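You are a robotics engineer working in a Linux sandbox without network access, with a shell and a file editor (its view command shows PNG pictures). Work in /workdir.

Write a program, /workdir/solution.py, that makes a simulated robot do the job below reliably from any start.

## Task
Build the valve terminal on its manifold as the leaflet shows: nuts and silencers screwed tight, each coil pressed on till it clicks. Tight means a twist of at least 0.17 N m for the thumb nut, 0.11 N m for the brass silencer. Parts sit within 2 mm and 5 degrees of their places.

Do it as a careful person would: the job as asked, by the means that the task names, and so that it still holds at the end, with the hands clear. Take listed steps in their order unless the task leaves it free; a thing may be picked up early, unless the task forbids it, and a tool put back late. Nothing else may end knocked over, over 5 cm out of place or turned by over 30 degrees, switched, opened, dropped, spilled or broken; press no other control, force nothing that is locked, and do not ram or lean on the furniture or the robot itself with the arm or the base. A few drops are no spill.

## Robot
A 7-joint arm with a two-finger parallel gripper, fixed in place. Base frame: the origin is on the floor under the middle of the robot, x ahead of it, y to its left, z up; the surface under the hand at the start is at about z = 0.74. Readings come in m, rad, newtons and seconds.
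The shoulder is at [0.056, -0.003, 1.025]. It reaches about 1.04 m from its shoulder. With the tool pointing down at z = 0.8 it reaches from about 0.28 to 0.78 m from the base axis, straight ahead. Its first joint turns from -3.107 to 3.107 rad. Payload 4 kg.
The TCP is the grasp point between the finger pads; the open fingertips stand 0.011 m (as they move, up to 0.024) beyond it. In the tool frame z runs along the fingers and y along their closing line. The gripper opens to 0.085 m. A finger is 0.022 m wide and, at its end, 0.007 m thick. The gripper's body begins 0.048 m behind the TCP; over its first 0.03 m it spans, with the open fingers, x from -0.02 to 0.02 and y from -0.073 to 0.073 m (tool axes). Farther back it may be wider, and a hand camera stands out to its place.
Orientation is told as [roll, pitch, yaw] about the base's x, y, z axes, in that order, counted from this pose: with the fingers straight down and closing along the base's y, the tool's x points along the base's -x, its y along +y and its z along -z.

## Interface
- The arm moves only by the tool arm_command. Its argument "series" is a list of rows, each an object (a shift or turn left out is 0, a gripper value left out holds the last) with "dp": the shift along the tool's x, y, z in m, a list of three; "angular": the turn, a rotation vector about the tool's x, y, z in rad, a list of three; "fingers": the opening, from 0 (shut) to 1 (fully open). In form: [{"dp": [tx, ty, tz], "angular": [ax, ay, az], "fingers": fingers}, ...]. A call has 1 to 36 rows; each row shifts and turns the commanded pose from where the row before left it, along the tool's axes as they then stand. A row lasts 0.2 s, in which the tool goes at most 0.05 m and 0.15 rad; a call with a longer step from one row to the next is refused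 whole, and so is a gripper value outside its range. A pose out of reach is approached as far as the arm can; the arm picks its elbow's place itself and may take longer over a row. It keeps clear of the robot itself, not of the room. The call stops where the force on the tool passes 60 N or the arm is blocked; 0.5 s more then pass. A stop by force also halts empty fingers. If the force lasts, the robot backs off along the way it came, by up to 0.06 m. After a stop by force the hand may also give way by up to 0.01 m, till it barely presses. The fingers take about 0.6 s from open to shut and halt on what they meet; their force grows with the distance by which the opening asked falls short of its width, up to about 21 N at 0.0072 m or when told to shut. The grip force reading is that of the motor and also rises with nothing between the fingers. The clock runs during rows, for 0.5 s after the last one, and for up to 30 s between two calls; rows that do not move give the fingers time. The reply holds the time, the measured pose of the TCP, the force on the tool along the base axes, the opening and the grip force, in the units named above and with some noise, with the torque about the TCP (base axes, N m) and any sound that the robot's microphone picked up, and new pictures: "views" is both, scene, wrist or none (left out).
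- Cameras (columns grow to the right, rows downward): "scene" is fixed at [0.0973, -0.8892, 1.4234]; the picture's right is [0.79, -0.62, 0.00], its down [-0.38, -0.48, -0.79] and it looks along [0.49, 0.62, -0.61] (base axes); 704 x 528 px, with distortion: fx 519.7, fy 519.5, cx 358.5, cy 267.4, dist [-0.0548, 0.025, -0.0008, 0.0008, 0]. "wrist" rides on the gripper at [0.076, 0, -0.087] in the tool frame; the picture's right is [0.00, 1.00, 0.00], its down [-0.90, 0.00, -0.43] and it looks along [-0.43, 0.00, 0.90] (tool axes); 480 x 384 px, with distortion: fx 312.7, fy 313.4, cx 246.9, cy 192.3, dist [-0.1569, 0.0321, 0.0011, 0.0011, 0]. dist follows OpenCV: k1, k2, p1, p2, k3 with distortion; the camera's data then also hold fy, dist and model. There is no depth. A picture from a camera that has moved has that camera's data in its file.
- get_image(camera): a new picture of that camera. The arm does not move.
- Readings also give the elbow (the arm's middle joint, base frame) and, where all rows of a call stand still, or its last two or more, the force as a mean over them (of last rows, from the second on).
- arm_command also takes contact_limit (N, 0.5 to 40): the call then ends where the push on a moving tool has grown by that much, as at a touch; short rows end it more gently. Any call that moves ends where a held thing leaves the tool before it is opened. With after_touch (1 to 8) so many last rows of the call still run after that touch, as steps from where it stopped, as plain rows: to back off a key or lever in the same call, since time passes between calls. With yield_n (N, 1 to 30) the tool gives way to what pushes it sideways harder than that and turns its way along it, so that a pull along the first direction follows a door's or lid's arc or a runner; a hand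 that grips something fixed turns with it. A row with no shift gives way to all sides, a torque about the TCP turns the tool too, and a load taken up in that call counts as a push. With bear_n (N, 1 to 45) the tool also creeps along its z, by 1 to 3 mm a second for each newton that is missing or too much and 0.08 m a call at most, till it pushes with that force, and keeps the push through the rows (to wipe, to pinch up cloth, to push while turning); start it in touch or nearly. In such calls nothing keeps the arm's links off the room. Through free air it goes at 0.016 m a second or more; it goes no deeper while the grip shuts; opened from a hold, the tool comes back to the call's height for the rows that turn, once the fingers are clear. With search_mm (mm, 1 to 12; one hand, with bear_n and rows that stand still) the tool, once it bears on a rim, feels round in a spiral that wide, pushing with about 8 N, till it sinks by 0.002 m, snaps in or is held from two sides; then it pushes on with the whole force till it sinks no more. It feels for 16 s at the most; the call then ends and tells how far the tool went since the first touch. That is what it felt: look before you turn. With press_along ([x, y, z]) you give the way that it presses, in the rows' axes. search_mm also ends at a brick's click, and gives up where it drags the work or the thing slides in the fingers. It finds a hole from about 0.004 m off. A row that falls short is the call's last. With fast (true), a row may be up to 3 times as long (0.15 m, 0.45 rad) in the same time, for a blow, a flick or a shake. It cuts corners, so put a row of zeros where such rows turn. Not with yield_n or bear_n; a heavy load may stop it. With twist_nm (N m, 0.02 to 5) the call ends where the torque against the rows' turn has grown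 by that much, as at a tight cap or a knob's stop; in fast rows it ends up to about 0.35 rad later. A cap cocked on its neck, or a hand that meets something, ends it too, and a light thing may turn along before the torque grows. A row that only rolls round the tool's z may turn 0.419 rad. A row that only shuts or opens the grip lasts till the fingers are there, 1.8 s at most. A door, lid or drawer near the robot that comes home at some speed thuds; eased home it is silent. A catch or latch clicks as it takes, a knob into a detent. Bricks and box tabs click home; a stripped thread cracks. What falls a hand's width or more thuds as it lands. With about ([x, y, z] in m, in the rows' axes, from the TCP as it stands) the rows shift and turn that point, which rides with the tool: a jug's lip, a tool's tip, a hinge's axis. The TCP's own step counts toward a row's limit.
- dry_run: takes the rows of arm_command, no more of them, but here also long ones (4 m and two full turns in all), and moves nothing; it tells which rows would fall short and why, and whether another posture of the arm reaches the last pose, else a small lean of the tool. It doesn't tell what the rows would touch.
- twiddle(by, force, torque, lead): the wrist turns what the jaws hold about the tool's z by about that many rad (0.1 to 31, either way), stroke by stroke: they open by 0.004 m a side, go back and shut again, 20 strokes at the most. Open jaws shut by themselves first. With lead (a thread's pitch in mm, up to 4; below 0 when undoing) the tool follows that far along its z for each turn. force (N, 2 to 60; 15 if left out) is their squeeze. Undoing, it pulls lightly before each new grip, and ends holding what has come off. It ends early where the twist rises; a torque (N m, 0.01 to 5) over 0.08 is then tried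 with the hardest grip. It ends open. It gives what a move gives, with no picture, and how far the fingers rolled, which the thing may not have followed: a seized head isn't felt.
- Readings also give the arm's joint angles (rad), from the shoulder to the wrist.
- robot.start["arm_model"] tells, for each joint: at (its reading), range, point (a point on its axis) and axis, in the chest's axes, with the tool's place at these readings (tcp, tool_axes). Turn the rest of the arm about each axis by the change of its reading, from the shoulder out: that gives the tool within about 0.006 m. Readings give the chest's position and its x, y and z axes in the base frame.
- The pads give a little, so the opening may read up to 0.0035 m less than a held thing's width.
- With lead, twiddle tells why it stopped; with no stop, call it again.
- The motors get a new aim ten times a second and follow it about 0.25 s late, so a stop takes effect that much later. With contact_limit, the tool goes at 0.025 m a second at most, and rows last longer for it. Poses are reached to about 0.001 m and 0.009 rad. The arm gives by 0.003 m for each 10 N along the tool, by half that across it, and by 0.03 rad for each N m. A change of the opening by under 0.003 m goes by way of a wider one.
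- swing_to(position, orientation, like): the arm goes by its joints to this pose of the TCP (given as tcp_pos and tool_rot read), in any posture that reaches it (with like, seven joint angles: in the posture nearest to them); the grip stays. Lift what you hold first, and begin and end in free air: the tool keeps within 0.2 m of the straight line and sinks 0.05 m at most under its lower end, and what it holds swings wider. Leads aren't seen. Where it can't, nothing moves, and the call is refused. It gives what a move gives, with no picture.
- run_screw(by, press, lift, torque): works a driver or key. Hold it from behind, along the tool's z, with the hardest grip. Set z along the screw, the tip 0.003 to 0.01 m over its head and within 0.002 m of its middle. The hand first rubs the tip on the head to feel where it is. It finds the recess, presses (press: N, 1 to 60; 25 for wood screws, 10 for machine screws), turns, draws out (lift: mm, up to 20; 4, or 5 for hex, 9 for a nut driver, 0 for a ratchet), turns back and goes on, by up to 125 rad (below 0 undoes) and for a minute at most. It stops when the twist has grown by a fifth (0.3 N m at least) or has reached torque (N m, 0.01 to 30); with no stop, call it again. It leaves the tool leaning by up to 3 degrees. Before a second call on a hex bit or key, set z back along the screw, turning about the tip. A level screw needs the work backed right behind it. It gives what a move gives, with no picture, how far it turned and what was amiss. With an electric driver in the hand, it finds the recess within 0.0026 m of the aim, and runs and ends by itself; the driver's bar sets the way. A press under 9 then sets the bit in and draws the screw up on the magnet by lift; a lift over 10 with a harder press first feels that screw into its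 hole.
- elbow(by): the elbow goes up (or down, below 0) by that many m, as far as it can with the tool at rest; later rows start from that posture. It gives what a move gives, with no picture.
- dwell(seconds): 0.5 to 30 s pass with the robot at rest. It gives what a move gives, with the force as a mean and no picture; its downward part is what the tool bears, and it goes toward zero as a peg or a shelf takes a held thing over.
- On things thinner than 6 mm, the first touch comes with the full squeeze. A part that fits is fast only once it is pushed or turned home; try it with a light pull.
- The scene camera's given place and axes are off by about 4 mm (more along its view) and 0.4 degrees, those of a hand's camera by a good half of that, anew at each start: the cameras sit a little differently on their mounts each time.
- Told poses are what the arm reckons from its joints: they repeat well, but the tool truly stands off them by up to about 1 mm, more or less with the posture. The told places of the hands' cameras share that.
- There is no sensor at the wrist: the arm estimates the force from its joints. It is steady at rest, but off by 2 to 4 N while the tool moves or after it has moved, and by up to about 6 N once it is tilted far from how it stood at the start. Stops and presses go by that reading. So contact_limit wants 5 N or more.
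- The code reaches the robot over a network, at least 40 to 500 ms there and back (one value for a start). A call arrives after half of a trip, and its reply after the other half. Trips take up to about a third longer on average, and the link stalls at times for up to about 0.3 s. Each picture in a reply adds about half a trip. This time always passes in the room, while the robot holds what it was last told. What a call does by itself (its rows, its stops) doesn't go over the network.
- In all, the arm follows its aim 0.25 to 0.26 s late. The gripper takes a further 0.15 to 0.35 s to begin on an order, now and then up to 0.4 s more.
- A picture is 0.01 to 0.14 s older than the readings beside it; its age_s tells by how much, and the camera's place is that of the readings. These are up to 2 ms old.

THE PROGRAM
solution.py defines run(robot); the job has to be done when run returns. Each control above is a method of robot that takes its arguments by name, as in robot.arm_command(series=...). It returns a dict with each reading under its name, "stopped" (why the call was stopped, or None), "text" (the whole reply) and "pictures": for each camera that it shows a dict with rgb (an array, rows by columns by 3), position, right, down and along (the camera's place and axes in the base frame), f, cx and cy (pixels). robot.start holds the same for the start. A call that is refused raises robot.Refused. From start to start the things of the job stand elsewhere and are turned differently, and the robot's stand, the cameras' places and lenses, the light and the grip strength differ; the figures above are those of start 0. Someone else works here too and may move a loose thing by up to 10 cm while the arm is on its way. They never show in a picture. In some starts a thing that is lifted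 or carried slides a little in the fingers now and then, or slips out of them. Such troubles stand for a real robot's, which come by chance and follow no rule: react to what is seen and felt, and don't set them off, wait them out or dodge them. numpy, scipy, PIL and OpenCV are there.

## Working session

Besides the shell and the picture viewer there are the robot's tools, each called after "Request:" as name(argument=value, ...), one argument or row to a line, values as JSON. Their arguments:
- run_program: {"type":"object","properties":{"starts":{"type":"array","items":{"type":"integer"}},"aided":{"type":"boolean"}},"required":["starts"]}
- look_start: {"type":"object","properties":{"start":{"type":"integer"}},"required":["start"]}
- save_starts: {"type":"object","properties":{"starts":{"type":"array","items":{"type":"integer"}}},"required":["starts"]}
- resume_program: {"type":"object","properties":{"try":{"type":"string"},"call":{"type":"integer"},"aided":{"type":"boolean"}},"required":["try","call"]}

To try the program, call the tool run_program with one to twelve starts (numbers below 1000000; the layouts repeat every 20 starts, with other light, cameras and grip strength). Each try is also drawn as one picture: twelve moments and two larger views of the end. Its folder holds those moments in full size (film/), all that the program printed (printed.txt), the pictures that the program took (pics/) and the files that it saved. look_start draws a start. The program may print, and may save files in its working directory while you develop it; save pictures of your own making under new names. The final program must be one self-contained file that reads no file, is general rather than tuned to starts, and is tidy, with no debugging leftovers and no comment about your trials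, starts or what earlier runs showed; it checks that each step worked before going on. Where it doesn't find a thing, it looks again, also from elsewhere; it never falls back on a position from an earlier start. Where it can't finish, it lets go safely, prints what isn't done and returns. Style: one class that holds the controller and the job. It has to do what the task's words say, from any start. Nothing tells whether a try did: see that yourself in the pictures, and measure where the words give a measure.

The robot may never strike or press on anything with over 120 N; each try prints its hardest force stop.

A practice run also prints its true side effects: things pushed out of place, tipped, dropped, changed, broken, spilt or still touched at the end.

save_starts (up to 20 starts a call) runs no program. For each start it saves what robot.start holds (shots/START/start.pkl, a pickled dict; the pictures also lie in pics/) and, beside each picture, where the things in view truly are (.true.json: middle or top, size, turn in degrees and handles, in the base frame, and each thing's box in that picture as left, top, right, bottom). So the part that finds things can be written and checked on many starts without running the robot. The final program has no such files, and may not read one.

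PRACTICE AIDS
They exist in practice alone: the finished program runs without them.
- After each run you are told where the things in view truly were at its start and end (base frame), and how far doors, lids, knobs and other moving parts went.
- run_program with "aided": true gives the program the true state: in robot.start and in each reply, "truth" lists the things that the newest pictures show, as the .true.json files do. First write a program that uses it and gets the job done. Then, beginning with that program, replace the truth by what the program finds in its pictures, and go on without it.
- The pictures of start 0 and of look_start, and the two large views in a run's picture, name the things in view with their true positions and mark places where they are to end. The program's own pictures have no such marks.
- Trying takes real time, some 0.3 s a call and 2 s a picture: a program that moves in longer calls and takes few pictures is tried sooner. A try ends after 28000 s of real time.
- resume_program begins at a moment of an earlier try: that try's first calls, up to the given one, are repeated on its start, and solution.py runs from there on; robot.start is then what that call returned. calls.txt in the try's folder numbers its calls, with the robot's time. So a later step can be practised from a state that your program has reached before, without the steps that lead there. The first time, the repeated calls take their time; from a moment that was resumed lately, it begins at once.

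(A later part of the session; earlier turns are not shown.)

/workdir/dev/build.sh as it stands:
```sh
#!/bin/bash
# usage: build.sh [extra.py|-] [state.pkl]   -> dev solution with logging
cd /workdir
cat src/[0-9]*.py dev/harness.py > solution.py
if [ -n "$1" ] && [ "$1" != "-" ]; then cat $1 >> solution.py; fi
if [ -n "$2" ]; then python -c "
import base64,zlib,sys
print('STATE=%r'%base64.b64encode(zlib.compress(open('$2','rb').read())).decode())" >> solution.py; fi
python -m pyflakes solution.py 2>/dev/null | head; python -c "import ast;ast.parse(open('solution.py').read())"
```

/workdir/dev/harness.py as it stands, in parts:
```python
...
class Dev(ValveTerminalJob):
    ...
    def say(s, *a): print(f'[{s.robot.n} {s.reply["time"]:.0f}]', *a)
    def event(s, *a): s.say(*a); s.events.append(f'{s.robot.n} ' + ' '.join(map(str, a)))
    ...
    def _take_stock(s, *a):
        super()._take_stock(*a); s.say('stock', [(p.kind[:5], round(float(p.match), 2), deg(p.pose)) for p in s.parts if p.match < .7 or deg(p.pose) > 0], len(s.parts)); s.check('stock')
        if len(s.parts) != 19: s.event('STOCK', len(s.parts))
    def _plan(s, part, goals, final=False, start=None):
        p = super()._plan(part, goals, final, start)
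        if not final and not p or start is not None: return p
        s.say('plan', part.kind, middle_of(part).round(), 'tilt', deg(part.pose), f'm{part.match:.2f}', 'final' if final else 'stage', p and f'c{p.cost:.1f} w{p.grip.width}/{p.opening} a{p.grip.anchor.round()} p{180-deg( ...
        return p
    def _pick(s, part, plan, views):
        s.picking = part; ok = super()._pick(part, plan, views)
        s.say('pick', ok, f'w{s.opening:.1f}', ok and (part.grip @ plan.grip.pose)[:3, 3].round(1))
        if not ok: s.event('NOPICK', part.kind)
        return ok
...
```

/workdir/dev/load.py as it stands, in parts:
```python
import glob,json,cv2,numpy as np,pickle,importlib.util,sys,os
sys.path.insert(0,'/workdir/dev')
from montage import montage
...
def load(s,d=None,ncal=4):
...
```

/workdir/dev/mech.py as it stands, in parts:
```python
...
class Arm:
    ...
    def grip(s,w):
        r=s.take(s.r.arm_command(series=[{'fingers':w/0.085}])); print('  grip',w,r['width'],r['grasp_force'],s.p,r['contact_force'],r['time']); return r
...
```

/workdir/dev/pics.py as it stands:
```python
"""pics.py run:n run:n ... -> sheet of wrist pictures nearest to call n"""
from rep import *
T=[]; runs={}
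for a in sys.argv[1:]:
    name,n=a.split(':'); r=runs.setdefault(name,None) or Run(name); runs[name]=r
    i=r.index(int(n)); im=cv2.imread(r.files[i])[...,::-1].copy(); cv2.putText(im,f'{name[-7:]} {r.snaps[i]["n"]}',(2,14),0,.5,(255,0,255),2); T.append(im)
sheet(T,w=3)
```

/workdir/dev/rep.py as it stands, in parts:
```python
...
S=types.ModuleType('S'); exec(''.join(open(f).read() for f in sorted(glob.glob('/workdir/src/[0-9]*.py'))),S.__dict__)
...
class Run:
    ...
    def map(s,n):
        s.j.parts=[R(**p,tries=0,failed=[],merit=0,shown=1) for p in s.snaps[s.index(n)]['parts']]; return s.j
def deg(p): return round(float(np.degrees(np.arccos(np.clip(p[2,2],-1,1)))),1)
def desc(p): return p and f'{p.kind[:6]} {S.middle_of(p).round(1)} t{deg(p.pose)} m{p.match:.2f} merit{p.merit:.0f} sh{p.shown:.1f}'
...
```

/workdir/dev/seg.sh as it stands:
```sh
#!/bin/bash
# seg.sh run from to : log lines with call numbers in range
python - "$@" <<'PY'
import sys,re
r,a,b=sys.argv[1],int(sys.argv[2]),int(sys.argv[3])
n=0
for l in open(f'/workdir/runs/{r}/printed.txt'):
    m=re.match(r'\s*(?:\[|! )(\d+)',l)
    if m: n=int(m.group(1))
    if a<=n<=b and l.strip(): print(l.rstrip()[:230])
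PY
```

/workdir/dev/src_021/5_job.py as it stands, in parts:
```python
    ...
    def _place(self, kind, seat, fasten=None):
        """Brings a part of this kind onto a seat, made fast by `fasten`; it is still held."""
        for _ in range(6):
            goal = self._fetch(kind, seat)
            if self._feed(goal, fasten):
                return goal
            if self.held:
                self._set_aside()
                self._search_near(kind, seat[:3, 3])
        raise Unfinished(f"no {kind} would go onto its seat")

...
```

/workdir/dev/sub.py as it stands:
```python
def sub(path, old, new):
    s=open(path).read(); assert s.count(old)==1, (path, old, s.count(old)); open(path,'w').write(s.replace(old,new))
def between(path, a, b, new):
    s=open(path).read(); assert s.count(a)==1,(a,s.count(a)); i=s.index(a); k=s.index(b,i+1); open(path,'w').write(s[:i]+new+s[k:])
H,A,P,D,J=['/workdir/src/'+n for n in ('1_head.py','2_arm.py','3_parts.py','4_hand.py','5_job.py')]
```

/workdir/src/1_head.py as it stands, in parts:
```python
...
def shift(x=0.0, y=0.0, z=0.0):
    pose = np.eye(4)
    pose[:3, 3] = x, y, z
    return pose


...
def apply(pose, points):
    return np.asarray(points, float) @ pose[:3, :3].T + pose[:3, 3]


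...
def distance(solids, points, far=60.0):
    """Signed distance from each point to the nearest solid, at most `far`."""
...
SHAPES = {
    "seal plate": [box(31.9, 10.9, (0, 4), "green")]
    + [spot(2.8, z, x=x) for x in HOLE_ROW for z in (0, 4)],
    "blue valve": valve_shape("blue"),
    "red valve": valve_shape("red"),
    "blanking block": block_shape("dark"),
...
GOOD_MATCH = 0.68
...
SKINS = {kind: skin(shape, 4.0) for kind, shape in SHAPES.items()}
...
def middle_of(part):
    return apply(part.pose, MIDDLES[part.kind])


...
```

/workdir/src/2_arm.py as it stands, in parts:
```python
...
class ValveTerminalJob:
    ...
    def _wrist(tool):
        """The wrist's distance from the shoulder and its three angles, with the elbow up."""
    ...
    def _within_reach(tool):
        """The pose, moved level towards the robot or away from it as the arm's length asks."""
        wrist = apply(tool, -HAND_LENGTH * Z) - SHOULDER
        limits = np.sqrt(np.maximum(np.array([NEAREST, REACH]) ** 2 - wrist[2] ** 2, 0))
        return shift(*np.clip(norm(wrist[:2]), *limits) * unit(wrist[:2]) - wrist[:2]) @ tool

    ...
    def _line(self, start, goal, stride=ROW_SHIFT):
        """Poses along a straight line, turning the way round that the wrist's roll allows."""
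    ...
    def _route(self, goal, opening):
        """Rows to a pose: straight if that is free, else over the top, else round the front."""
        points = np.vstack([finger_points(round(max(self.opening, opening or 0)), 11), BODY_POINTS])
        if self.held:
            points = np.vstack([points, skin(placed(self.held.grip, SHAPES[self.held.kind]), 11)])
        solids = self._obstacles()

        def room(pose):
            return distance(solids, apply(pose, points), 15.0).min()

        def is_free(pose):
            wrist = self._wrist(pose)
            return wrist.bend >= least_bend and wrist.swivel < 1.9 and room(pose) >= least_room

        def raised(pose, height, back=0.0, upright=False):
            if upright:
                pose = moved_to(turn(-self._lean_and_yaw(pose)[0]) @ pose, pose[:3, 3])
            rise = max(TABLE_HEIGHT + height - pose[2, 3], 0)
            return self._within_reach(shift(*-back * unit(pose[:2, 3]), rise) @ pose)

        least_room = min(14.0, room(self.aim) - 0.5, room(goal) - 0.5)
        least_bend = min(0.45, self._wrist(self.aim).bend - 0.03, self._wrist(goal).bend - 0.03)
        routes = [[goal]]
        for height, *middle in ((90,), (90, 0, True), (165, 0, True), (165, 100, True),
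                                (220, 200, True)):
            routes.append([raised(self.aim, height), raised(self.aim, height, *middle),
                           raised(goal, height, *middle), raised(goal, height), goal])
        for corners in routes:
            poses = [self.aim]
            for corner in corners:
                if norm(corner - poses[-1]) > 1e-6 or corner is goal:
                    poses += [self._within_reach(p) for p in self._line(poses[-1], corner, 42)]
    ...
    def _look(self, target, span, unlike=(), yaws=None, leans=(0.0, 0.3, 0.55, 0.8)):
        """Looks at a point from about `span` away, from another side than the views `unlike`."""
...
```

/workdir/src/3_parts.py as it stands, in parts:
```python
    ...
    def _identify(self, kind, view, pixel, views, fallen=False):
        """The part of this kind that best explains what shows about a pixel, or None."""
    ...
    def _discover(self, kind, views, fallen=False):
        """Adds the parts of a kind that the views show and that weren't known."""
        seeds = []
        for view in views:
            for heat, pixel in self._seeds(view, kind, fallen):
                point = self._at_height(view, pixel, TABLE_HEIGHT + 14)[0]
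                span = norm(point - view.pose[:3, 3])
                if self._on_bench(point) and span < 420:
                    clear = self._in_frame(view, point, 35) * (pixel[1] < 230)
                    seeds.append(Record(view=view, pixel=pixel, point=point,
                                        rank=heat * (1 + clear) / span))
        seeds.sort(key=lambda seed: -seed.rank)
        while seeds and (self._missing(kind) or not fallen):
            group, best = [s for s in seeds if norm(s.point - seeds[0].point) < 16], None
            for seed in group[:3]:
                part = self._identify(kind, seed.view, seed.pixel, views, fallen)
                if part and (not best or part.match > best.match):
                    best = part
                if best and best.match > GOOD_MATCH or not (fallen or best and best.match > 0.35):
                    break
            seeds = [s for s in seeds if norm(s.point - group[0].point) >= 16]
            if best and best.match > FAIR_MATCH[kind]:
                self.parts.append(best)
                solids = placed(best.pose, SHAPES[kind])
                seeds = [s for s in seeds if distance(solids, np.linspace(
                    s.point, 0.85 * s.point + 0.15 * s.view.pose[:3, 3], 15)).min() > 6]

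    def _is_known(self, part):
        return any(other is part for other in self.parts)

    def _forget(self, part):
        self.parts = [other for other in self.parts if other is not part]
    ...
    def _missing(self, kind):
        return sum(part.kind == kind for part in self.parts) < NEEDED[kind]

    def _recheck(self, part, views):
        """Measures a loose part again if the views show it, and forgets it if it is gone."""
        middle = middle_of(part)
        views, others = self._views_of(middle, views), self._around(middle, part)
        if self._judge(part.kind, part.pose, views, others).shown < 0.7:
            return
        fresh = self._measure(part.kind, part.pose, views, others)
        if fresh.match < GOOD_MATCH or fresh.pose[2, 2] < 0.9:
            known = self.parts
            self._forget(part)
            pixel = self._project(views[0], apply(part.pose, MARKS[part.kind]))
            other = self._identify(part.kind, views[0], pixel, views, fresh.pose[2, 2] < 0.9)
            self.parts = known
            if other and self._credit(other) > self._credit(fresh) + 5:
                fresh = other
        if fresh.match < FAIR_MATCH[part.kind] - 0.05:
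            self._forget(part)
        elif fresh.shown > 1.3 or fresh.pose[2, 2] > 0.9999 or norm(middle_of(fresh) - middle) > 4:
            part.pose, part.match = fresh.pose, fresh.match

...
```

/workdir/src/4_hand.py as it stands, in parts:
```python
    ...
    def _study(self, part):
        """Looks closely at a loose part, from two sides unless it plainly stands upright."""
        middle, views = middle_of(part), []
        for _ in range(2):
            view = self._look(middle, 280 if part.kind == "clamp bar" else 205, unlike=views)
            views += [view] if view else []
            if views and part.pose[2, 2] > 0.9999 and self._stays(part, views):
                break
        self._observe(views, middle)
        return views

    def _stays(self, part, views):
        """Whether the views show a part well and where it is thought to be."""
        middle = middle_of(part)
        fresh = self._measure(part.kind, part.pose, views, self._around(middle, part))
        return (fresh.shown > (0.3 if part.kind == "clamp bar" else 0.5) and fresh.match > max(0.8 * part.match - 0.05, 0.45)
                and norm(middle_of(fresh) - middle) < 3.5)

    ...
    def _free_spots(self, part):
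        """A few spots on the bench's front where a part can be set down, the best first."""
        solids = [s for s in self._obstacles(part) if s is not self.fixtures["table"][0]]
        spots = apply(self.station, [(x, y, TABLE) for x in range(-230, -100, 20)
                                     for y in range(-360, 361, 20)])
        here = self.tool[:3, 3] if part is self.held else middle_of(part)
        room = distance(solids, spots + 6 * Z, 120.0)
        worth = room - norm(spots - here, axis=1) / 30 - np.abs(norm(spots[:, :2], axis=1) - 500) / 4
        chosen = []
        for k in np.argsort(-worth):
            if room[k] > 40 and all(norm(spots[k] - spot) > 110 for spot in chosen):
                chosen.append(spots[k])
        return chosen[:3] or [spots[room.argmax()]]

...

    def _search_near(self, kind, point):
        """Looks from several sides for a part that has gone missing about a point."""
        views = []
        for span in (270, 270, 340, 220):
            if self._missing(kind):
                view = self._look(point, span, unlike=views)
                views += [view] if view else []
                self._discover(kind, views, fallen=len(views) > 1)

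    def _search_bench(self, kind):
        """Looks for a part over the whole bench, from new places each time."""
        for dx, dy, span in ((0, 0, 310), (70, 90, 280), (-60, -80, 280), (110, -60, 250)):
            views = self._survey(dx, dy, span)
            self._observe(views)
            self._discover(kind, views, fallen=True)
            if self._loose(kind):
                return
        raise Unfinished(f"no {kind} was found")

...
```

```bash
cd /workdir; export OMP_NUM_THREADS=1 OPENBLAS_NUM_THREADS=1; cat > /tmp/e.py <<'E'
import sys; sys.path.insert(0,'/workdir/dev')
from sub import *
sub(A,'''        """Rows to a pose: straight if that is free, else over the top, else round the front."""''','''        """Rows to a pose: straight if that is free, else over the top, else round the front.

        A held part is carried no higher than it has to be.
        """''')
sub(A,'''            return distance(solids, apply(pose, points), 15.0).min()
''','''            return distance(solids, apply(pose, points), 20.0).min()
''')
sub(A,'''        least_room = min(14.0,''','''        def low_route():
            line = [self.aim] + self._line(self.aim, goal, 30)
            rises = [next((h for h in range(0, 150, 10) if room(shift(z=h) @ pose) > 17), 150)
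                     for pose in line]
            return [self._within_reach(shift(z=max(rises[max(k - 1, 0):k + 2])) @ pose)
                    for k, pose in enumerate(line)] + [goal]

        least_room = min(14.0,''')
sub(A,'''        routes = [[goal]]
''','''        routes = [[goal], low_route()] if self.held else [[goal]]
''')
sub(D,'''        room = distance(solids, spots + 6 * Z, 120.0)
        worth = room - norm(spots - here, axis=1) / 30 - np.abs''','''        room = distance(solids, spots + 6 * Z, 75 + SHAPES[part.kind][0].half[0])
        worth = room - norm(spots - here, axis=1) / 14 - np.abs''')
between(D,'    def _search_near(self','    def _search_bench','''    def _search_near(self, kind, point):
        """Looks from several sides for a part that has gone missing about a point."""
        known, views = list(self.parts), []
        for span in (270, 270, 340, 220):
            if self._missing(kind):
                view = self._look(point, span, unlike=views)
                views += [view] if view else []
                self._discover(kind, views, fallen=len(views) > 1)
                if len(views) == 1:
                    self.parts = known + [p for p in self.parts[len(known):] if p.match > GOOD_MATCH]

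''')
sub(P,'''            other = self._identify(part.kind, views[0], pixel, views, fresh.pose[2, 2] < 0.9)
''','''            fallen = fresh.pose[2, 2] < 0.9 or fresh.match < 0.6 and part.tries > 0.5
            other = self._identify(part.kind, views[0], pixel, views, fallen)
''')
sub(D,'''            if views and part.pose[2, 2] > 0.9999 and self._stays(part, views):''','''            if views and part.pose[2, 2] > 0.9999 and part.tries < 1 and self._stays(part, views):''')
sub(P,'''        while seeds and (self._missing(kind) or not fallen):
            group''','''        known, spots = len(self.parts), 0
        while seeds and not (fallen and spots >= (25 if self._missing(kind) else 8)):
            spots += 1
            group''')
sub(P,'''                    s.point, 0.85 * s.point + 0.15 * s.view.pose[:3, 3], 15)).min() > 6]
''','''                    s.point, 0.85 * s.point + 0.15 * s.view.pose[:3, 3], 15)).min() > 6]
        if fallen:
            found, self.parts = self.parts[known:], self.parts[:known]
            for part in sorted(found, key=self._credit, reverse=True):
                self.parts += [part] * self._missing(kind)
''')
sub(J,'''        for _ in range(6):
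            goal = self._fetch''','''        for _ in range(7):
            goal = self._fetch''')
E
python /tmp/e.py; grep -n "clamp bar" runs/021_start29/printed.txt | head -20 | cut -c1-200; dev/seg.sh 021_start29 440 530
```

```text
170:[499 1132] plan clamp bar [ 271. -641.  762.] tilt 0.0 m0.79 final c2.0 w18/36 a[-22.   0.   3.] p0
177:[517 1167] CHECK clamp bar
[440 982]   shut w64.0 g23.4 tip759.1 (0.6, False) [1.5, 0.8, 2.5]
[441 984] pick True w64.0 [-0.1 -0.  -0. ]
[441 984] DROP red valve
[445 992] LOST red valve [-32. 157. 161.]
[448 996] NEAR red valve [([-10.0, 184.0, -18.0], 89.0, 0.79, 'true[19.8  6.3  3.3] t90')]
[454 1007] plan red valve [ 527. -324.  759.] tilt 90.0 m0.66 final None
[454 1007] plan red valve [ 527. -324.  759.] tilt 90.0 m0.66 stage c5.2 w64/82 a[-0. -8.  8.] p120
[457 1042]   hover True true[19.4  7.1  0.1] t90
[460 1050]   shut w64.0 g22.6 tip761.8 (-0.1, False) [0.5, 4.5, -0.6]
[461 1052] pick True w64.0 [0.1 0.  0. ]
[464 1055]   hand 0.60 [-0.9  0.4 -0. ] true[14.6 14.7 -0.1] t90
[469 1065]   lower 0.1 xy [0.4 0.2] [2.2, 2.4, 1.6] False
[477 1078] plan red valve [ 496. -126.  751.] tilt 90.0 m0.78 final c3.0 w64/82 a[-0. -4. 21.] p30
[481 1096]   hover True true[0.4 0.3 0.1] t90
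[484 1103]   shut w64.0 g22.8 tip744.2 (-1.8, False) [2.8, 5.0, -0.7]
[485 1105] pick True w64.0 [ 0.4  0.  -0.6]
[489 1116]   hand 0.70 [-0.5 -0.   0.1] true[ 0.1 -0.8 -0.1] t0
[492 1123]   lower 0.1 xy [ 0.7 -0.5] [-0.5, 0.5, 3.3] False
[496 1128] seated True 0.78 [ 0.7 -0.3 -0.1] true[ 0.4 -0.8 -0.1] t0
[496 1128] CHECK red valve
[499 1132] plan clamp bar [ 271. -641.  762.] tilt 0.0 m0.79 final c2.0 w18/36 a[-22.   0.   3.] p0
[502 1138]   hover True true[-0.  -0.1 -0.1] t0
[505 1145]   shut w18.1 g23.0 tip758.1 (1.2, False) [0.0, -0.3, 0.3]
[506 1146] pick True w18.1 [ 0.   0.  -0.5]
[509 1152]   hand 0.90 [-0.  -0.   0.1] true[ 0.4  0.1 -0.1] t0
[513 1161]   lower 0.2 xy [-0.1 -0.2] [1.8, 4.0, 0.1] False
[517 1167] seated True 0.92 [-0.6 -0.2  0.1] true[-0.5 -0.5 -0.1] t0
[517 1167] CHECK clamp bar
[520 1172] plan thumb nut [  26. -563.  749.] tilt 0.0 m0.72 final c0.5 w24/42 a[ 0.  0. 10.] p0
[523 1177]   hover True true[ 0.1  0.  -0.1] t0
[526 1184]   shut w0.0 g18.6 tip746.8 (4.0, False) [0.9, 2.7, 3.3]
[530 1189] pick False w41.6 False
[530 1189] NOPICK thumb nut
```

```bash
cd /workdir; export OMP_NUM_THREADS=1 OPENBLAS_NUM_THREADS=1; python - <<'E'
import pickle
d=pickle.load(open('runs/021_start29/snaps.pkl','rb')); last=None
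for s in d['snaps']:
    for t in s['truth']:
        if t['name']=='clamp bar':
            k=(t['centre'],t['yaw'],t.get('tilt'))
            if k!=last: print(s['n'],k)
            last=k
E
dev/seg.sh 021_start29 530 570
```

```text
3 ([0.271, -0.641, 0.762], -45.0, 0)
509 ([0.395, -0.452, 0.84], -135.0, 0)
517 ([0.395, -0.453, 0.808], -135.0, 0)
788 ([0.396, -0.453, 0.808], -135.0, 0)
852 ([0.395, -0.453, 0.808], -135.0, 0)
967 ([0.399, -0.456, 0.816], -138.0, 5)
[530 1189] pick False w41.6 False
[530 1189] NOPICK thumb nut
[536 1200] plan thumb nut [  30. -618.  749.] tilt 0.0 m0.81 final c0.5 w24/42 a[ 0.  0. 10.] p0
[539 1207]   hover True true[ 0.2 -0.2 -0.1] t0
[542 1214]   shut w23.5 g22.7 tip747.5 (2.5, False) [1.7, 1.3, 1.8]
[543 1216] pick True w23.5 [0.4 0.  0.4]
[546 1220]   hand 0.76 [-0.5  0.1  0. ] true[ 0.7 -0.4  0.5] t1
[551 1230]   lower -0.0 xy [ 0.5 -0. ] [1.6, 1.9, 1.4] False
[554 1236]   pull True 1.3 0.9 0.0
[554 1236]   thread True 5.3
[556 1240] CHECK thumb nut
[560 1247] plan thumb nut [ 118. -766.  749.] tilt 0.0 m0.89 final None
[560 1247] plan thumb nut [ 118. -766.  749.] tilt 0.0 m0.89 stage c0.9 w24/42 a[-1.  0. 10.] p15
[563 1255]   hover False true[ 0.1  0.2 -0.1] t0
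[563 1255] pick False w42.4 False
[563 1255] NOPICK thumb nut
[566 1260] NEAR thumb nut [([16.0, -418.0, -25.0], 0.0, 0.83, 'true[ 0.6  0.1 -0.1] t0')]
[569 1265] plan thumb nut [ 118. -766.  749.] tilt 0.0 m0.84 final None
[569 1265] plan thumb nut [ 118. -766.  749.] tilt 0.0 m0.84 stage c0.9 w24/42 a[-1.  0. 10.] p15
```

```bash
cd /workdir; export OMP_NUM_THREADS=1 OPENBLAS_NUM_THREADS=1; cat > /tmp/e.py <<'E'
import sys; sys.path.insert(0,'/workdir/dev')
from sub import *
between('/workdir/dev/harness.py','    def _plan(s, part','    def _pick(','''    def told(s, part, p, what):
        s.say('plan', part.kind, middle_of(part).round(), 'tilt', deg(part.pose), f'm{part.match:.2f}', what, p and f'c{p.cost:.1f} w{p.grip.width}/{p.opening} a{p.grip.anchor.round()} lean{180-deg(part.pose @ p.twin @ p.grip.pose):.0f}>{180-deg(p.goal @ p.grip.pose):.0f} g{deg(p.goal):.0f}' + ' ROUGH' * p.grip.rough)
        return p
    def _planner(s, part, *a):
        f = super()._planner(part, *a)
        return lambda goals, final=False: s.told(part, f(goals, final), 'final') if final else f(goals)
    def _plan_restand(s, part):
        p = s.told(part, super()._plan_restand(part), 'stage')
        if p and p.grip.rough: s.event('ROUGH', part.kind)
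        return p
''')
E
python /tmp/e.py; cat > dev/stock.py <<'E'
"""Replays the first survey of saved tries and compares the stock with the try's own."""
from rep import *
import os
for name in sys.argv[1:]:
    r=Run(name); j=r.j; st=pickle.load(open(sorted(glob.glob(r.dir+'/state*.pkl'),key=lambda f:int(f.split('state')[-1][:-4]))[0],'rb'))
    n=int(sorted(glob.glob(r.dir+'/state*.pkl'),key=lambda f:int(f.split('state')[-1][:-4]))[0].split('state')[-1][:-4])
    V=[r.view(s['n']) for s in r.snaps if s['n']<=n]
    c=json.load(open(r.dir+'/pics/000_scene.json')); c=c.get('camera',c); c['rgb']=cv2.imread(r.dir+'/pics/000_scene.png')[...,::-1].copy()
    j.robot=R(start={'pictures':{'scene':c}}); j.fixtures={k:v for k,v in j.fixtures.items() if k not in('rack','board')}; j.parts=[]; t=time.time()
    j._take_stock(V)
    same=lambda p,q:p.kind==q.kind and np.linalg.norm(S.middle_of(p)-S.middle_of(q))<2
    print(name,len(j.parts),len(st['parts']),round(time.time()-t),'new',[desc(p) for p in j.parts if not any(same(p,q) for q in st['parts'])],'gone',[desc(q) for q in st['parts'] if not any(same(p,q) for p in j.parts)],flush=True)
E
timeout 570 python dev/stock.py 021_start20 021_start22 021_start23 021_start24 021_start27 021_start29 020_start1 020_start11 020_start13 020_start15 020_start17 020_start19 019_start16 019_start5 2>&1 | tail -20
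```

```text
021_start20 19 19 25 new [] gone []
021_start22 19 19 28 new [] gone []
021_start23 18 18 33 new [] gone []
021_start24 19 19 43 new [] gone []
021_start27 19 19 29 new [] gone []
021_start29 19 19 26 new [] gone []
020_start1 19 19 29 new [] gone []
020_start11 19 19 45 new [] gone []
020_start13 19 19 25 new ['blanki [825.4 362.2 755.7] t77.9 m0.64 merit132 sh1.0'] gone ['blanki [825.8 361.  753.1] t0.0 m0.71 merit121 sh1.0']
020_start15 19 19 35 new [] gone []
020_start17 19 20 22 new [] gone ['thumb  [514.2 241.2 752.2] t79.2 m0.76 merit37 sh0.7']
020_start19 19 19 24 new [] gone []
019_start16 19 19 24 new [] gone []
019_start5 19 19 24 new [] gone []
```

```bash
cd /workdir; export OMP_NUM_THREADS=1 OPENBLAS_NUM_THREADS=1; cat > dev/rt.py <<'E'
from rep import *
r=Run('020_start11')
for i,sn in enumerate(r.snaps):
    if sn['held'] and not r.snaps[i-1]['held'] and i%2:
        j=r.map(sn['n']); kind,grip,anchor=sn['held']; hov=r.snaps[i-1]['tool']; j.aim=j.tool=S.shift(z=28)@hov@S.shift(z=45)
        j.held=min([p for p in j.parts if p.kind==kind and not p.built],key=lambda p:np.linalg.norm(p.pose[:3,3]-j.aim[:3,3])); j.held.grip=grip; j.opening=sn['opening']
        j.reply={'joint angles':[0]*6+[j._wrist(j.aim).roll]}; t=time.time(); path=j._route(sn['tool'],None)
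        low=[int(S.apply(p@grip,S.SKINS[kind])[:,2].min()-740) for p in path]
        print(kind,round(time.time()-t,2),len(path),low)
E
timeout 300 python dev/rt.py
```

```text
seal plate 0.07 6 [57, 60, 63, 86, 89, 59]
seal plate 0.07 6 [57, 60, 63, 66, 69, 59]
seal plate 0.08 6 [48, 61, 64, 67, 70, 60]
seal plate 0.08 6 [48, 61, 64, 67, 70, 60]
seal plate 0.08 7 [47, 60, 77, 93, 96, 99, 59]
blue valve 0.21 18 [26, 25, 23, 21, 20, 19, 18, 17, 17, 17, 17, 17, 18, 18, 19, 21, 22, 23]
red valve 0.15 13 [30, 34, 37, 40, 57, 74, 87, 90, 103, 107, 110, 85, 60]
clamp bar 0.09 12 [50, 55, 59, 94, 98, 103, 107, 112, 106, 111, 106, 96]
thumb nut 0.09 8 [37, 47, 56, 66, 86, 96, 105, 95]
thumb nut 0.23 32 [56, 55, 53, 52, 51, 51, 51, 51, 51, 51, 51, 51, 51, 51, 51, 51, 51, 51, 51, 51, 51, 51, 51, 52, 52, 53, 54, 56, 59, 62, 66, 25]
solenoid coil 0.1 31 [28, 28, 28, 27, 27, 27, 27, 27, 27, 26, 26, 25, 25, 24, 24, 23, 23, 22, 22, 21, 21, 21, 21, 21, 21, 21, 22, 22, 23, 24, 25]
solenoid coil 0.15 14 [28, 27, 27, 26, 26, 25, 25, 25, 24, 24, 24, 24, 24, 24]
solenoid coil 0.06 16 [58, 56, 54, 52, 51, 50, 49, 49, 50, 51, 52, 54, 57, 60, 63, 24]
solenoid coil 0.09 13 [28, 28, 27, 27, 27, 27, 26, 26, 26, 25, 25, 25, 25]
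solenoid coil 0.11 18 [58, 55, 53, 51, 50, 50, 50, 50, 50, 49, 49, 50, 52, 54, 56, 60, 63, 24]
brass silencer 0.35 23 [27, 27, 37, 37, 36, 36, 56, 81, 106, 115, 115, 115, 105, 95, 74, 49, 24, 24, 24, 23, 23, 23, 23]
```

```bash
cd /workdir; dev/build.sh
```

```text
(no output)
```

Request:
run_program(
  starts=[41,42,43,45,46,47,49,50,53,54,55,56],
)

```text
start 41: the program ran to its end; ended at 1457 s after 731 calls; force stops 0; side effects: none; picture: runs/022_start41/film.png
truly, at the start (base frame, m): seal plate middle [0.693, 0.244, 0.758], turned -92.0 degrees; seal plate middle [0.691, 0.201, 0.758], turned -92.0 degrees; seal plate middle [0.69, 0.158, 0.758], turned -92.0 degrees; seal plate middle [0.689, 0.115, 0.758], turned -92.0 degrees; seal plate middle [0.688, 0.072, 0.758], turned -92.0 degrees; blue valve middle [0.502, 0.551, 0.768], turned 35.0 degrees; red valve middle [0.447, 0.285, 0.763], turned 79.0 degrees; blanking block middle [0.598, 0.35, 0.761], turned 41.0 degrees; blue valve middle [0.577, 0.58, 0.763], turned -85.0 degrees; red valve middle [0.681, 0.392, 0.769], turned -32.0 degrees; clamp bar middle [0.595, -0.066, 0.762], turned -1.0 degrees; thumb nut middle [0.398, -0.222, 0.749], turned 10.0 degrees; thumb nut middle [0.75, -0.167, 0.749], turned 99.0 degrees; solenoid coil middle [0.647, -0.1, 0.761], turned -37.0 degrees; solenoid coil middle [0.374, -0.142, 0.753], turned 112.0 degrees; solenoid coil middle [0.522, -0.029, 0.755], turned -132.0 degrees
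truly, at the end (base frame, m): seal plate middle [0.56, 0.236, 0.776], turned -90.0 degrees; seal plate middle [0.56, 0.198, 0.776], turned -90.0 degrees; seal plate middle [0.56, 0.16, 0.776], turned -90.0 degrees; seal plate middle [0.56, 0.085, 0.776], turned -90.0 degrees; seal plate middle [0.56, 0.122, 0.776], turned -90.0 degrees; blue valve middle [0.56, 0.236, 0.801], turned -90.0 degrees; red valve middle [0.56, 0.198, 0.801], turned -90.0 degrees; blanking block middle [0.56, 0.16, 0.791], turned 90.0 degrees; blue valve middle [0.56, 0.122, 0.801], turned -90.0 degrees; red valve middle [0.56, 0.084, 0.801], turned -90.0 degrees; clamp bar middle [0.549, 0.16, 0.808], turned 90.0 degrees; thumb nut middle [0.55, 0.27, 0.82], turned 155.0 degrees; thumb nut middle [0.55, 0.05, 0.821], turned -13.0 degrees; solenoid coil middle [0.579, 0.236, 0.817], turned -52.0 degrees; solenoid coil middle [0.579, 0.122, 0.818], turned 142.0 degrees; solenoid coil middle [0.579, 0.084, 0.818], turned -151.0 degrees
                                                                                                                                                                                                                                                                                                                                                                                                                                                                                                                                                                                                                                                                                                                                                                                                                                                                                                                                                                                                                                                                                                                                                                                                                                                                                                                                                                                                                         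                                                                                                                                                                                                                                                                                                                                                                                                                                                                                                                                                                                                                                                                                                                                                                                                                                                                                                                                                                                                                                                                   
318 HIGH thumb nut 2.4; 516 NOPICK solenoid coil; 729 HOME [-0.5  1.  -1.2  1.5  0.9  1.3  0.2]  [] 19

start 42: the program ran to its end; ended at 1058 s after 509 calls; force stops 0; side effects: none; picture: runs/022_start42/film.png
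truly, at the start (base frame, m): seal plate middle [0.69, 0.222, 0.758], turned -92.0 degrees; seal plate middle [0.689, 0.179, 0.758], turned -92.0 degrees; seal plate middle [0.687, 0.136, 0.758], turned -92.0 degrees; seal plate middle [0.686, 0.093, 0.758], turned -92.0 degrees; seal plate middle [0.685, 0.05, 0.758], turned -92.0 degrees; blue valve middle [0.369, 0.383, 0.763], turned 143.0 degrees; red valve middle [0.712, 0.297, 0.763], turned 97.0 degrees; blanking block middle [0.505, 0.265, 0.761], turned 0.0 degrees; blue valve middle [0.437, 0.251, 0.763], turned 176.0 degrees; red valve middle [0.545, 0.532, 0.771], turned 67.0 degrees; clamp bar middle [0.595, -0.062, 0.762], turned 0.0 degrees; thumb nut middle [0.423, -0.131, 0.749], turned -4.0 degrees; thumb nut middle [0.728, -0.022, 0.749], turned 136.0 degrees; solenoid coil middle [0.385, -0.078, 0.753], turned -150.0 degrees; solenoid coil middle [0.474, -0.182, 0.761], turned 7.0 degrees; solenoid coil middle [0.616, 0.045, 0.761], turned -92.0 degrees
truly, at the end (base frame, m): seal plate middle [0.56, 0.236, 0.776], turned -90.0 degrees; seal plate middle [0.56, 0.084, 0.776], turned -90.0 degrees; blue valve middle [0.56, 0.122, 0.801], turned -90.0 degrees; red valve middle [0.56, 0.198, 0.801], turned -90.0 degrees; blanking block middle [0.56, 0.16, 0.791], turned 90.0 degrees; blue valve middle [0.56, 0.236, 0.801], turned -90.0 degrees; red valve middle [0.56, 0.084, 0.801], turned -90.0 degrees; clamp bar middle [0.55, 0.161, 0.808], turned 90.0 degrees; thumb nut middle [0.37, -0.201, 0.752], turned -56.0 degrees; thumb nut middle [0.55, 0.05, 0.822], turned -54.0 degrees; solenoid coil middle [0.385, -0.078, 0.753], turned -150.0 degrees; solenoid coil middle [0.474, -0.182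, 0.761], turned 7.0 degrees; solenoid coil middle [0.616, 0.045, 0.761], turned -92.0 degrees; solenoid coil middle [0.762, -0.247, 0.753], turned 39.0 degrees; brass silencer middle [0.445, 0.084, 0.761], turned 59.0 degrees; brass silencer middle [0.508, 0.024, 0.769], turned 58.0 degrees
                                                                                                                                                                                                                                                                                                                                                                                                                                                                                                                                                                                                                                                                                                                                                                                                                                                                                                                                                                                                                                                                                                                                                                                                                                                                                                                                                                                                                                                                                                                                                                                                                                                                                                                                                                                                                                                                
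 0.77, '')]; 424 NOPICK thumb nut; 427 NEAR thumb nut [([-189.0, -364.0, -18.0], 77.9, 0.68, '')]; 436 NOPICK thumb nut; 439 NEAR thumb nut [([-190.0, -363.0, -16.0], 64.7, 0.71, '')]; 448 NOPICK thumb nut; 451 NEAR thumb nut [([-188.0, -364.0, -8.0], 90.0, 0.76, '')]; 461 NOPICK thumb nut; 464 NEAR thumb nut [([-190.0, -362.0, -18.0], 80.0, 0.82, '')]; 473 NOPICK thumb nut; 476 NEAR thumb nut [([-188.0, -360.0, -22.0], 90.0, 0.88, '')]; 486 NOPICK thumb nut; 489 NEAR thumb nut [([-186.0, -369.0, -3.0], 76.6, 0.79, ''), ([-53.0, -171.0, -18.0], 96.3, 0.72, '')]; 504 NOPICK thumb nut; 507 NEAR thumb nut [([-186.0, -368.0, -4.0], 75.8, 0.73, '')]; 507 HOME [-0.7  0.3 -0.1  1.9  0.1  0.9 -0.5]  [] 12

start 43: the program ran to its end; ended at 1766 s after 877 calls; force stops 0; side effects: none; picture: runs/022_start43/film.png
truly, at the start (base frame, m): seal plate middle [0.695, 0.324, 0.758], turned -90.0 degrees; seal plate middle [0.696, 0.281, 0.758], turned -90.0 degrees; seal plate middle [0.696, 0.238, 0.758], turned -90.0 degrees; seal plate middle [0.696, 0.195, 0.758], turned -90.0 degrees; seal plate middle [0.697, 0.152, 0.758], turned -90.0 degrees; blue valve middle [0.686, 0.591, 0.763], turned -98.0 degrees; red valve middle [0.39, 0.387, 0.763], turned 157.0 degrees; blanking block middle [0.546, 0.46, 0.761], turned -171.0 degrees; blue valve middle [0.536, 0.541, 0.771], turned -165.0 degrees; red valve middle [0.438, 0.225, 0.763], turned 154.0 degrees; clamp bar middle [0.595, -0.012, 0.762], turned 0.0 degrees; thumb nut middle [0.716, -0.189, 0.752], turned -178.0 degrees; thumb nut middle [0.391, -0.114, 0.749], turned -58.0 degrees; solenoid coil middle [0.457, -0.197, 0.753], turned 0.0 degrees; solenoid coil middle [0.803, -0.125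, 0.753], turned 10.0 degrees; solenoid coil middle [0.568, 0.019, 0.756], turned -47.0 degrees
truly, at the end (base frame, m): seal plate middle [0.56, 0.134, 0.776], turned 90.0 degrees; seal plate middle [0.56, 0.248, 0.776], turned -90.0 degrees; seal plate middle [0.56, 0.21, 0.776], turned -91.0 degrees; seal plate middle [0.56, 0.172, 0.776], turned -91.0 degrees; blue valve middle [0.56, 0.172, 0.801], turned -90.0 degrees; red valve middle [0.56, 0.135, 0.801], turned -90.0 degrees; blanking block middle [0.56, 0.211, 0.791], turned -90.0 degrees; blue valve middle [0.56, 0.286, 0.801], turned -90.0 degrees; red valve middle [0.56, 0.249, 0.801], turned -90.0 degrees; clamp bar middle [0.55, 0.211, 0.808], turned 90.0 degrees; thumb nut middle [0.55, 0.1, 0.821], turned 88.0 degrees; thumb nut middle [0.55, 0.32, 0.82], turned -145.0 degrees; solenoid coil middle [0.579, 0.249, 0.817], turned 85.0 degrees; solenoid coil middle [0.579, 0.172, 0.818], turned 154.0 degrees; solenoid coil middle [0.579, 0.135, 0.818], turned -12.0 degrees; solenoid coil middle [0.579, 0.286, 0.817], turned -9.0 degrees
                                                                                                                                                                                                                                                                                                                                                                                                                                                                                                                                                                                                                                                                                                                                                                                                                                                                                                                                                                                                                                                                                                                                                                                                                                                                                                                        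                                                                                                                                                                                                                                                                                                                                                                                                                                                                                                                                                                                                                                                                                                                                                                                                                                                                                              
238 LOST blue valve [-112.   14.   65.]; 241 NEAR blue valve [([-155.0, 35.0, -11.0], 0.0, 0.74, '')]; 316 LOST thumb nut [ -52. -168.  108.]; 322 NEAR thumb nut [([-97.0, -210.0, -21.0], 149.2, 0.78, '')]; 432 NEAR thumb nut [([-96.0, -209.0, -19.0], 152.7, 0.6, '')]; 614 NOCLICK; 656 HIGH solenoid coil 16.0; 875 HOME [-0.4  1.  -1.2  1.5  0.9  1.3  0.2]  [] 19

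start 45: the program ran to its end; ended at 1440 s after 589 calls; force stops 0; side effects: none; picture: runs/022_start45/film.png
truly, at the start (base frame, m): seal plate middle [0.684, 0.317, 0.758], turned -91.0 degrees; seal plate middle [0.683, 0.274, 0.758], turned -91.0 degrees; seal plate middle [0.682, 0.231, 0.758], turned -91.0 degrees; seal plate middle [0.681, 0.188, 0.758], turned -91.0 degrees; seal plate middle [0.681, 0.146, 0.758], turned -91.0 degrees; blue valve middle [0.61, 0.474, 0.771], turned 103.0 degrees; red valve middle [0.341, 0.211, 0.763], turned 70.0 degrees; blanking block middle [0.646, 0.388, 0.757], turned 83.0 degrees; blue valve middle [0.722, 0.405, 0.763], turned -16.0 degrees; red valve middle [0.367, 0.531, 0.763], turned -119.0 degrees; clamp bar middle [0.595, -0.012, 0.762], turned 0.0 degrees; thumb nut middle [0.557, -0.059, 0.757], turned -147.0 degrees; thumb nut middle [0.42, -0.087, 0.749], turned 9.0 degrees; solenoid coil middle [0.637, -0.19, 0.753], turned -3.0 degrees; solenoid coil middle [0.42, -0.251, 0.753], turned -116.0 degrees; solenoid coil middle [0.762, -0.21, 0.753], turned 165.0 degrees
truly, at the end (base frame, m): seal plate middle [0.56, 0.134, 0.776], turned -90.0 degrees; seal plate middle [0.56, 0.286, 0.776], turned -90.0 degrees; blue valve middle [0.56, 0.287, 0.801], turned -90.0 degrees; red valve middle [0.56, 0.134, 0.801], turned -90.0 degrees; blanking block middle [0.56, 0.21, 0.791], turned 90.0 degrees; blue valve middle [0.56, 0.172, 0.801], turned -90.0 degrees; red valve middle [0.56, 0.249, 0.801], turned -90.0 degrees; clamp bar middle [0.55, 0.211, 0.808], turned 90.0 degrees; thumb nut middle [0.55, 0.1, 0.821], turned -163.0 degrees; thumb nut middle [0.408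, 0.211, 0.752], turned -179.0 degrees; solenoid coil middle [0.637, -0.19, 0.753], turned -3.0 degrees; solenoid coil middle [0.42, -0.251, 0.753], turned -116.0 degrees; solenoid coil middle [0.762, -0.21, 0.753], turned 165.0 degrees; solenoid coil middle [0.466, 0.07, 0.753], turned -152.0 degrees; brass silencer middle [0.375, -0.07, 0.761], turned 39.0 degrees; brass silencer middle [0.432, 0.32, 0.761], turned -35.0 degrees
                                                                                                                                                                                                                                                                                                                                                                                                                                                                                                                                                                                                                                                                                                                                                                                                                                                                                                                                                                                                                                                                                                                                                                                                                                                                                                                                                                                                                                                                                                                                                                                                                                                                                                                                                                                                                                                                
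PICK thumb nut; 498 NEAR thumb nut [([-149.0, 0.0, -14.0], 90.0, 0.78, '')]; 508 NOPICK thumb nut; 511 NEAR thumb nut [([-152.0, 0.0, -22.0], 90.0, 0.85, '')]; 520 NOPICK thumb nut; 523 NEAR thumb nut [([-146.0, 1.0, -5.0], 90.0, 0.73, '')]; 533 NOPICK thumb nut; 536 NEAR thumb nut [([-146.0, 3.0, -5.0], 90.0, 0.82, '')]; 545 NOPICK thumb nut; 548 NEAR thumb nut [([-152.0, 0.0, -22.0], 90.0, 0.74, '')]; 558 NOPICK thumb nut; 561 NEAR thumb nut [([-149.0, 0.0, -14.0], 90.0, 0.69, '')]; 571 NOPICK thumb nut; 574 NEAR thumb nut [([-144.0, 0.0, -2.0], 90.0, 0.72, '')]; 584 NOPICK thumb nut; 587 NEAR thumb nut [([-145.0, 1.0, -3.0], 90.0, 0.71, '')]; 587 HOME [ 0.5  0.4 -0.   1.8  0.   0.9 -0.5]  [] 12

start 46: the program ran to its end; ended at 1974 s after 908 calls; force stops 0; side effects: none; picture: runs/022_start46/film.png
truly, at the start (base frame, m): seal plate middle [0.683, 0.296, 0.758], turned -90.0 degrees; seal plate middle [0.683, 0.253, 0.758], turned -90.0 degrees; seal plate middle [0.683, 0.21, 0.758], turned -90.0 degrees; seal plate middle [0.683, 0.167, 0.758], turned -90.0 degrees; seal plate middle [0.683, 0.124, 0.758], turned -90.0 degrees; blue valve middle [0.486, 0.164, 0.768], turned -147.0 degrees; red valve middle [0.54, 0.586, 0.768], turned -30.0 degrees; blanking block middle [0.688, 0.573, 0.758], turned 17.0 degrees; blue valve middle [0.484, 0.451, 0.768], turned 134.0 degrees; red valve middle [0.426, 0.224, 0.763], turned -19.0 degrees; clamp bar middle [0.605, -0.004, 0.762], turned 1.0 degrees; thumb nut middle [0.505, 0.099, 0.757], turned 85.0 degrees; thumb nut middle [0.37, 0.212, 0.749], turned -99.0 degrees; solenoid coil middle [0.396, 0.086, 0.753], turned 24.0 degrees; solenoid coil middle [0.613, -0.048,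 0.761], turned -61.0 degrees; solenoid coil middle [0.751, -0.046, 0.751], turned -87.0 degrees
truly, at the end (base frame, m): seal plate middle [0.56, 0.286, 0.776], turned -90.0 degrees; seal plate middle [0.56, 0.248, 0.776], turned -90.0 degrees; seal plate middle [0.56, 0.211, 0.776], turned -90.0 degrees; seal plate middle [0.56, 0.172, 0.776], turned -90.0 degrees; seal plate middle [0.56, 0.134, 0.776], turned -90.0 degrees; blue valve middle [0.559, 0.286, 0.801], turned -90.0 degrees; red valve middle [0.56, 0.135, 0.801], turned -90.0 degrees; blanking block middle [0.56, 0.211, 0.791], turned -90.0 degrees; blue valve middle [0.56, 0.173, 0.801], turned -90.0 degrees; red valve middle [0.56, 0.248, 0.801], turned -90.0 degrees; clamp bar middle [0.55, 0.211, 0.808], turned 90.0 degrees; thumb nut middle [0.55, 0.1, 0.821], turned 94.0 degrees; thumb nut middle [0.55, 0.32, 0.821], turned -179.0 degrees; solenoid coil middle [0.578, 0.286, 0.817], turned 15.0 degrees; solenoid coil middle [0.579, 0.248, 0.817], turned -1.0 degrees; solenoid coil middle [0.579, 0.135, 0.817], turned -58.0 degrees
                                                                                                                                                                                                                                                                                                                                                                                                                                                                                                                                                                                                                                                                                                                                                                                                                                                                                                                                                                                                                                                                                                                                                                                                                                                                                                                       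                                                                                                                                                                                                                                                                                                                                                                                                                                                                                                                                                                                                                                                                                                                                                                                                                                                                                                                                                                                                                                                
46 STOCK 18; 396 NEAR thumb nut []; 396 SEARCH thumb nut; 729 LOST brass silencer [ 41.  26. 159.]; 735 NEAR brass silencer [([115.0, -85.0, -9.0], 117.3, 0.76, '')]; 906 HOME [-0.4  1.  -1.2  1.5  1.   1.3  0.3]  [] 19

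start 47: the program ran to its end; ended at 1744 s after 846 calls; force stops 0; side effects: none; picture: runs/022_start47/film.png
truly, at the start (base frame, m): seal plate middle [0.682, 0.371, 0.758], turned -89.0 degrees; seal plate middle [0.682, 0.328, 0.758], turned -89.0 degrees; seal plate middle [0.683, 0.285, 0.758], turned -89.0 degrees; seal plate middle [0.683, 0.242, 0.758], turned -89.0 degrees; seal plate middle [0.683, 0.199, 0.758], turned -89.0 degrees; blue valve middle [0.476, 0.654, 0.763], turned 167.0 degrees; red valve middle [0.342, 0.542, 0.763], turned -72.0 degrees; blanking block middle [0.776, 0.531, 0.753], turned 154.0 degrees; blue valve middle [0.722, 0.455, 0.763], turned -1.0 degrees; red valve middle [0.484, 0.365, 0.768], turned 121.0 degrees; clamp bar middle [0.595, 0.038, 0.762], turned 0.0 degrees; thumb nut middle [0.398, 0.107, 0.749], turned 119.0 degrees; thumb nut middle [0.757, -0.141, 0.749], turned -129.0 degrees; solenoid coil middle [0.428, 0.227, 0.753], turned 26.0 degrees; solenoid coil middle [0.363, -0.04, 0.753], turned 52.0 degrees; solenoid coil middle [0.714, 0.139, 0.753], turned -67.0 degrees
truly, at the end (base frame, m): seal plate middle [0.56, 0.298, 0.776], turned -90.0 degrees; seal plate middle [0.56, 0.26, 0.776], turned -90.0 degrees; blue valve middle [0.56, 0.222, 0.801], turned -90.0 degrees; red valve middle [0.56, 0.184, 0.801], turned -90.0 degrees; blanking block middle [0.56, 0.26, 0.791], turned -90.0 degrees; blue valve middle [0.56, 0.336, 0.801], turned -90.0 degrees; red valve middle [0.56, 0.298, 0.801], turned -90.0 degrees; clamp bar middle [0.549, 0.26, 0.808], turned 90.0 degrees; thumb nut middle [0.55, 0.15, 0.821], turned -9.0 degrees; thumb nut middle [0.55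, 0.37, 0.82], turned 14.0 degrees; solenoid coil middle [0.579, 0.184, 0.818], turned -162.0 degrees; solenoid coil middle [0.579, 0.336, 0.817], turned -105.0 degrees; solenoid coil middle [0.579, 0.222, 0.818], turned -19.0 degrees; brass silencer middle [0.578, 0.408, 0.788], turned -142.0 degrees; brass silencer middle [0.578, 0.112, 0.788], turned -125.0 degrees; fittings board middle [0.595, -0.03, 0.749], turned -90.0 degrees
                                                                                                                                                                                                                                                                                                                                                                                                                                                                                                                                                                                                                                                                                                                                                                                                                                                                                                                                                                                                                                                                                                                                                                                                                                                                                                                                                                                                                                                                                                                                                                                                                                                                                                                                                                                                                                                                                                  
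47 STOCK 20; 265 LOST blue valve [-143.   61.   65.]; 271 NEAR blue valve [([-186.0, 90.0, -11.0], 1.9, 0.78, '')]; 404 LOST thumb nut [ 37. -10. 124.]; 407 NEAR thumb nut [([83.0, -124.0, -25.0], 0.0, 0.72, '')]; 543 LOST solenoid coil [-12.  52. 139.]; 549 NEAR solenoid coil [([-93.0, -39.0, -23.0], 90.0, 0.66, '')]; 608 HIGH solenoid coil 18.1; 612 HIGH solenoid coil 18.4; 617 HIGH solenoid coil 18.1; 622 HIGH solenoid coil 18.2; 627 HIGH solenoid coil 18.0; 632 HIGH solenoid coil 18.5; 637 HIGH solenoid coil 18.1; 642 HIGH solenoid coil 18.5; 647 HIGH solenoid coil 7.7; 651 NOCLICK; 673 NOCLICK; 716 NOCLICK; 844 HOME [-0.3  1.  -1.2  1.4  0.9  1.3  0.3]  [] 19

start 49: the program ran to its end; ended at 1450 s after 729 calls; force stops 0; side effects: none; picture: runs/022_start49/film.png
truly, at the start (base frame, m): seal plate middle [0.55, -0.486, 0.758], turned -134.0 degrees; seal plate middle [0.52, -0.517, 0.758], turned -134.0 degrees; seal plate middle [0.49, -0.548, 0.758], turned -134.0 degrees; seal plate middle [0.46, -0.579, 0.758], turned -134.0 degrees; seal plate middle [0.43, -0.609, 0.758], turned -134.0 degrees; blue valve middle [0.593, -0.118, 0.763], turned 114.0 degrees; red valve middle [0.633, -0.437, 0.763], turned -10.0 degrees; blanking block middle [0.767, -0.447, 0.753], turned 15.0 degrees; blue valve middle [0.723, -0.192, 0.763], turned -99.0 degrees; red valve middle [0.547, -0.256, 0.771], turned 140.0 degrees; clamp bar middle [0.271, -0.641, 0.762], turned -45.0 degrees; thumb nut middle [0.026, -0.563, 0.749], turned 51.0 degrees; thumb nut middle [0.118, -0.766, 0.749], turned -132.0 degrees; solenoid coil middle [-0.04, -0.636, 0.753], turned 106.0 degrees; solenoid coil middle [0.232, -0.798, 0.761], turned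 20.0 degrees; solenoid coil middle [0.288, -0.398, 0.753], turned -15.0 degrees
truly, at the end (base frame, m): seal plate middle [0.456, -0.406, 0.776], turned -135.0 degrees; seal plate middle [0.43, -0.433, 0.776], turned -135.0 degrees; seal plate middle [0.403, -0.46, 0.776], turned -135.0 degrees; seal plate middle [0.376, -0.487, 0.776], turned -135.0 degrees; blue valve middle [0.456, -0.406, 0.801], turned -135.0 degrees; red valve middle [0.43, -0.433, 0.801], turned -135.0 degrees; blanking block middle [0.403, -0.46, 0.791], turned -135.0 degrees; blue valve middle [0.376, -0.486, 0.801], turned -135.0 degrees; red valve middle [0.349, -0.513, 0.801], turned -135.0 degrees; clamp bar middle [0.396, -0.452, 0.808], turned -135.0 degrees; thumb nut middle [0.318, -0.53, 0.822], turned 125.0 degrees; thumb nut middle [0.474, -0.375, 0.821], turned -26.0 degrees; solenoid coil middle [0.39, -0.5, 0.818], turned 164.0 degrees; solenoid coil middle [0.362, -0.527, 0.818], turned 132.0 degrees; solenoid coil middle [0.47, -0.419, 0.818], turned 3.0 degrees; solenoid coil middle [0.443, -0.446, 0.818], turned -103.0 degrees
                                                                                                                                                                                                                                                                                                                                                                                                                                                                                                                                                                                                                                                                                                                                                                                                                                                                                                                                                                                                                                                                                                                                                                                                                                                                                                  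                                                                                                                                                                                                                                                                                                                                                                                                                                                                                                                                                                                                                                                                                                                                                                                                                                                                                                                                                                                                                                                               
78 LOST seal plate [11. 37. 89.]; 84 NEAR seal plate [([30.0, 21.0, 1.0], 0.0, 0.8, '')]; 362 NOPICK thumb nut; 365 NEAR thumb nut [([-22.0, -435.0, -25.0], 0.0, 0.9, '')]; 727 HOME [-1.5  1.1 -1.   1.   0.8  1.4  0.6]  [] 19

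start 50: the program ran to its end; ended at 1347 s after 665 calls; force stops 0; side effects: none; picture: runs/022_start50/film.png
truly, at the start (base frame, m): seal plate middle [0.683, 0.196, 0.758], turned -90.0 degrees; seal plate middle [0.683, 0.153, 0.758], turned -90.0 degrees; seal plate middle [0.683, 0.11, 0.758], turned -90.0 degrees; seal plate middle [0.683, 0.067, 0.758], turned -90.0 degrees; seal plate middle [0.683, 0.024, 0.758], turned -90.0 degrees; blue valve middle [0.534, 0.494, 0.769], turned -144.0 degrees; red valve middle [0.695, 0.272, 0.763], turned 157.0 degrees; blanking block middle [0.573, 0.342, 0.761], turned -7.0 degrees; blue valve middle [0.431, 0.053, 0.763], turned -56.0 degrees; red valve middle [0.496, 0.306, 0.771], turned -128.0 degrees; clamp bar middle [0.595, -0.112, 0.762], turned 0.0 degrees; thumb nut middle [0.701, -0.065, 0.749], turned -82.0 degrees; thumb nut middle [0.445, -0.322, 0.749], turned -28.0 degrees; solenoid coil middle [0.506, 0.084, 0.761], turned 178.0 degrees; solenoid coil middle [0.776, -0.23, 0.753], turned 160.0 degrees; solenoid coil middle [0.362, 0.042, 0.753], turned -55.0 degrees
truly, at the end (base frame, m): seal plate middle [0.56, 0.186, 0.776], turned -90.0 degrees; seal plate middle [0.56, 0.148, 0.776], turned -90.0 degrees; seal plate middle [0.56, 0.11, 0.776], turned -90.0 degrees; seal plate middle [0.56, 0.072, 0.776], turned -90.0 degrees; seal plate middle [0.56, 0.034, 0.776], turned -90.0 degrees; blue valve middle [0.56, 0.072, 0.801], turned -89.0 degrees; red valve middle [0.56, 0.034, 0.801], turned -90.0 degrees; blanking block middle [0.56, 0.11, 0.791], turned 90.0 degrees; blue valve middle [0.56, 0.186, 0.801], turned -90.0 degrees; red valve middle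 [0.56, 0.148, 0.801], turned -90.0 degrees; clamp bar middle [0.549, 0.11, 0.808], turned 90.0 degrees; thumb nut middle [0.55, 0.0, 0.821], turned -114.0 degrees; thumb nut middle [0.55, 0.22, 0.82], turned 96.0 degrees; solenoid coil middle [0.579, 0.186, 0.817], turned -175.0 degrees; solenoid coil middle [0.579, 0.034, 0.818], turned 19.0 degrees; solenoid coil middle [0.579, 0.148, 0.817], turned -2.0 degrees
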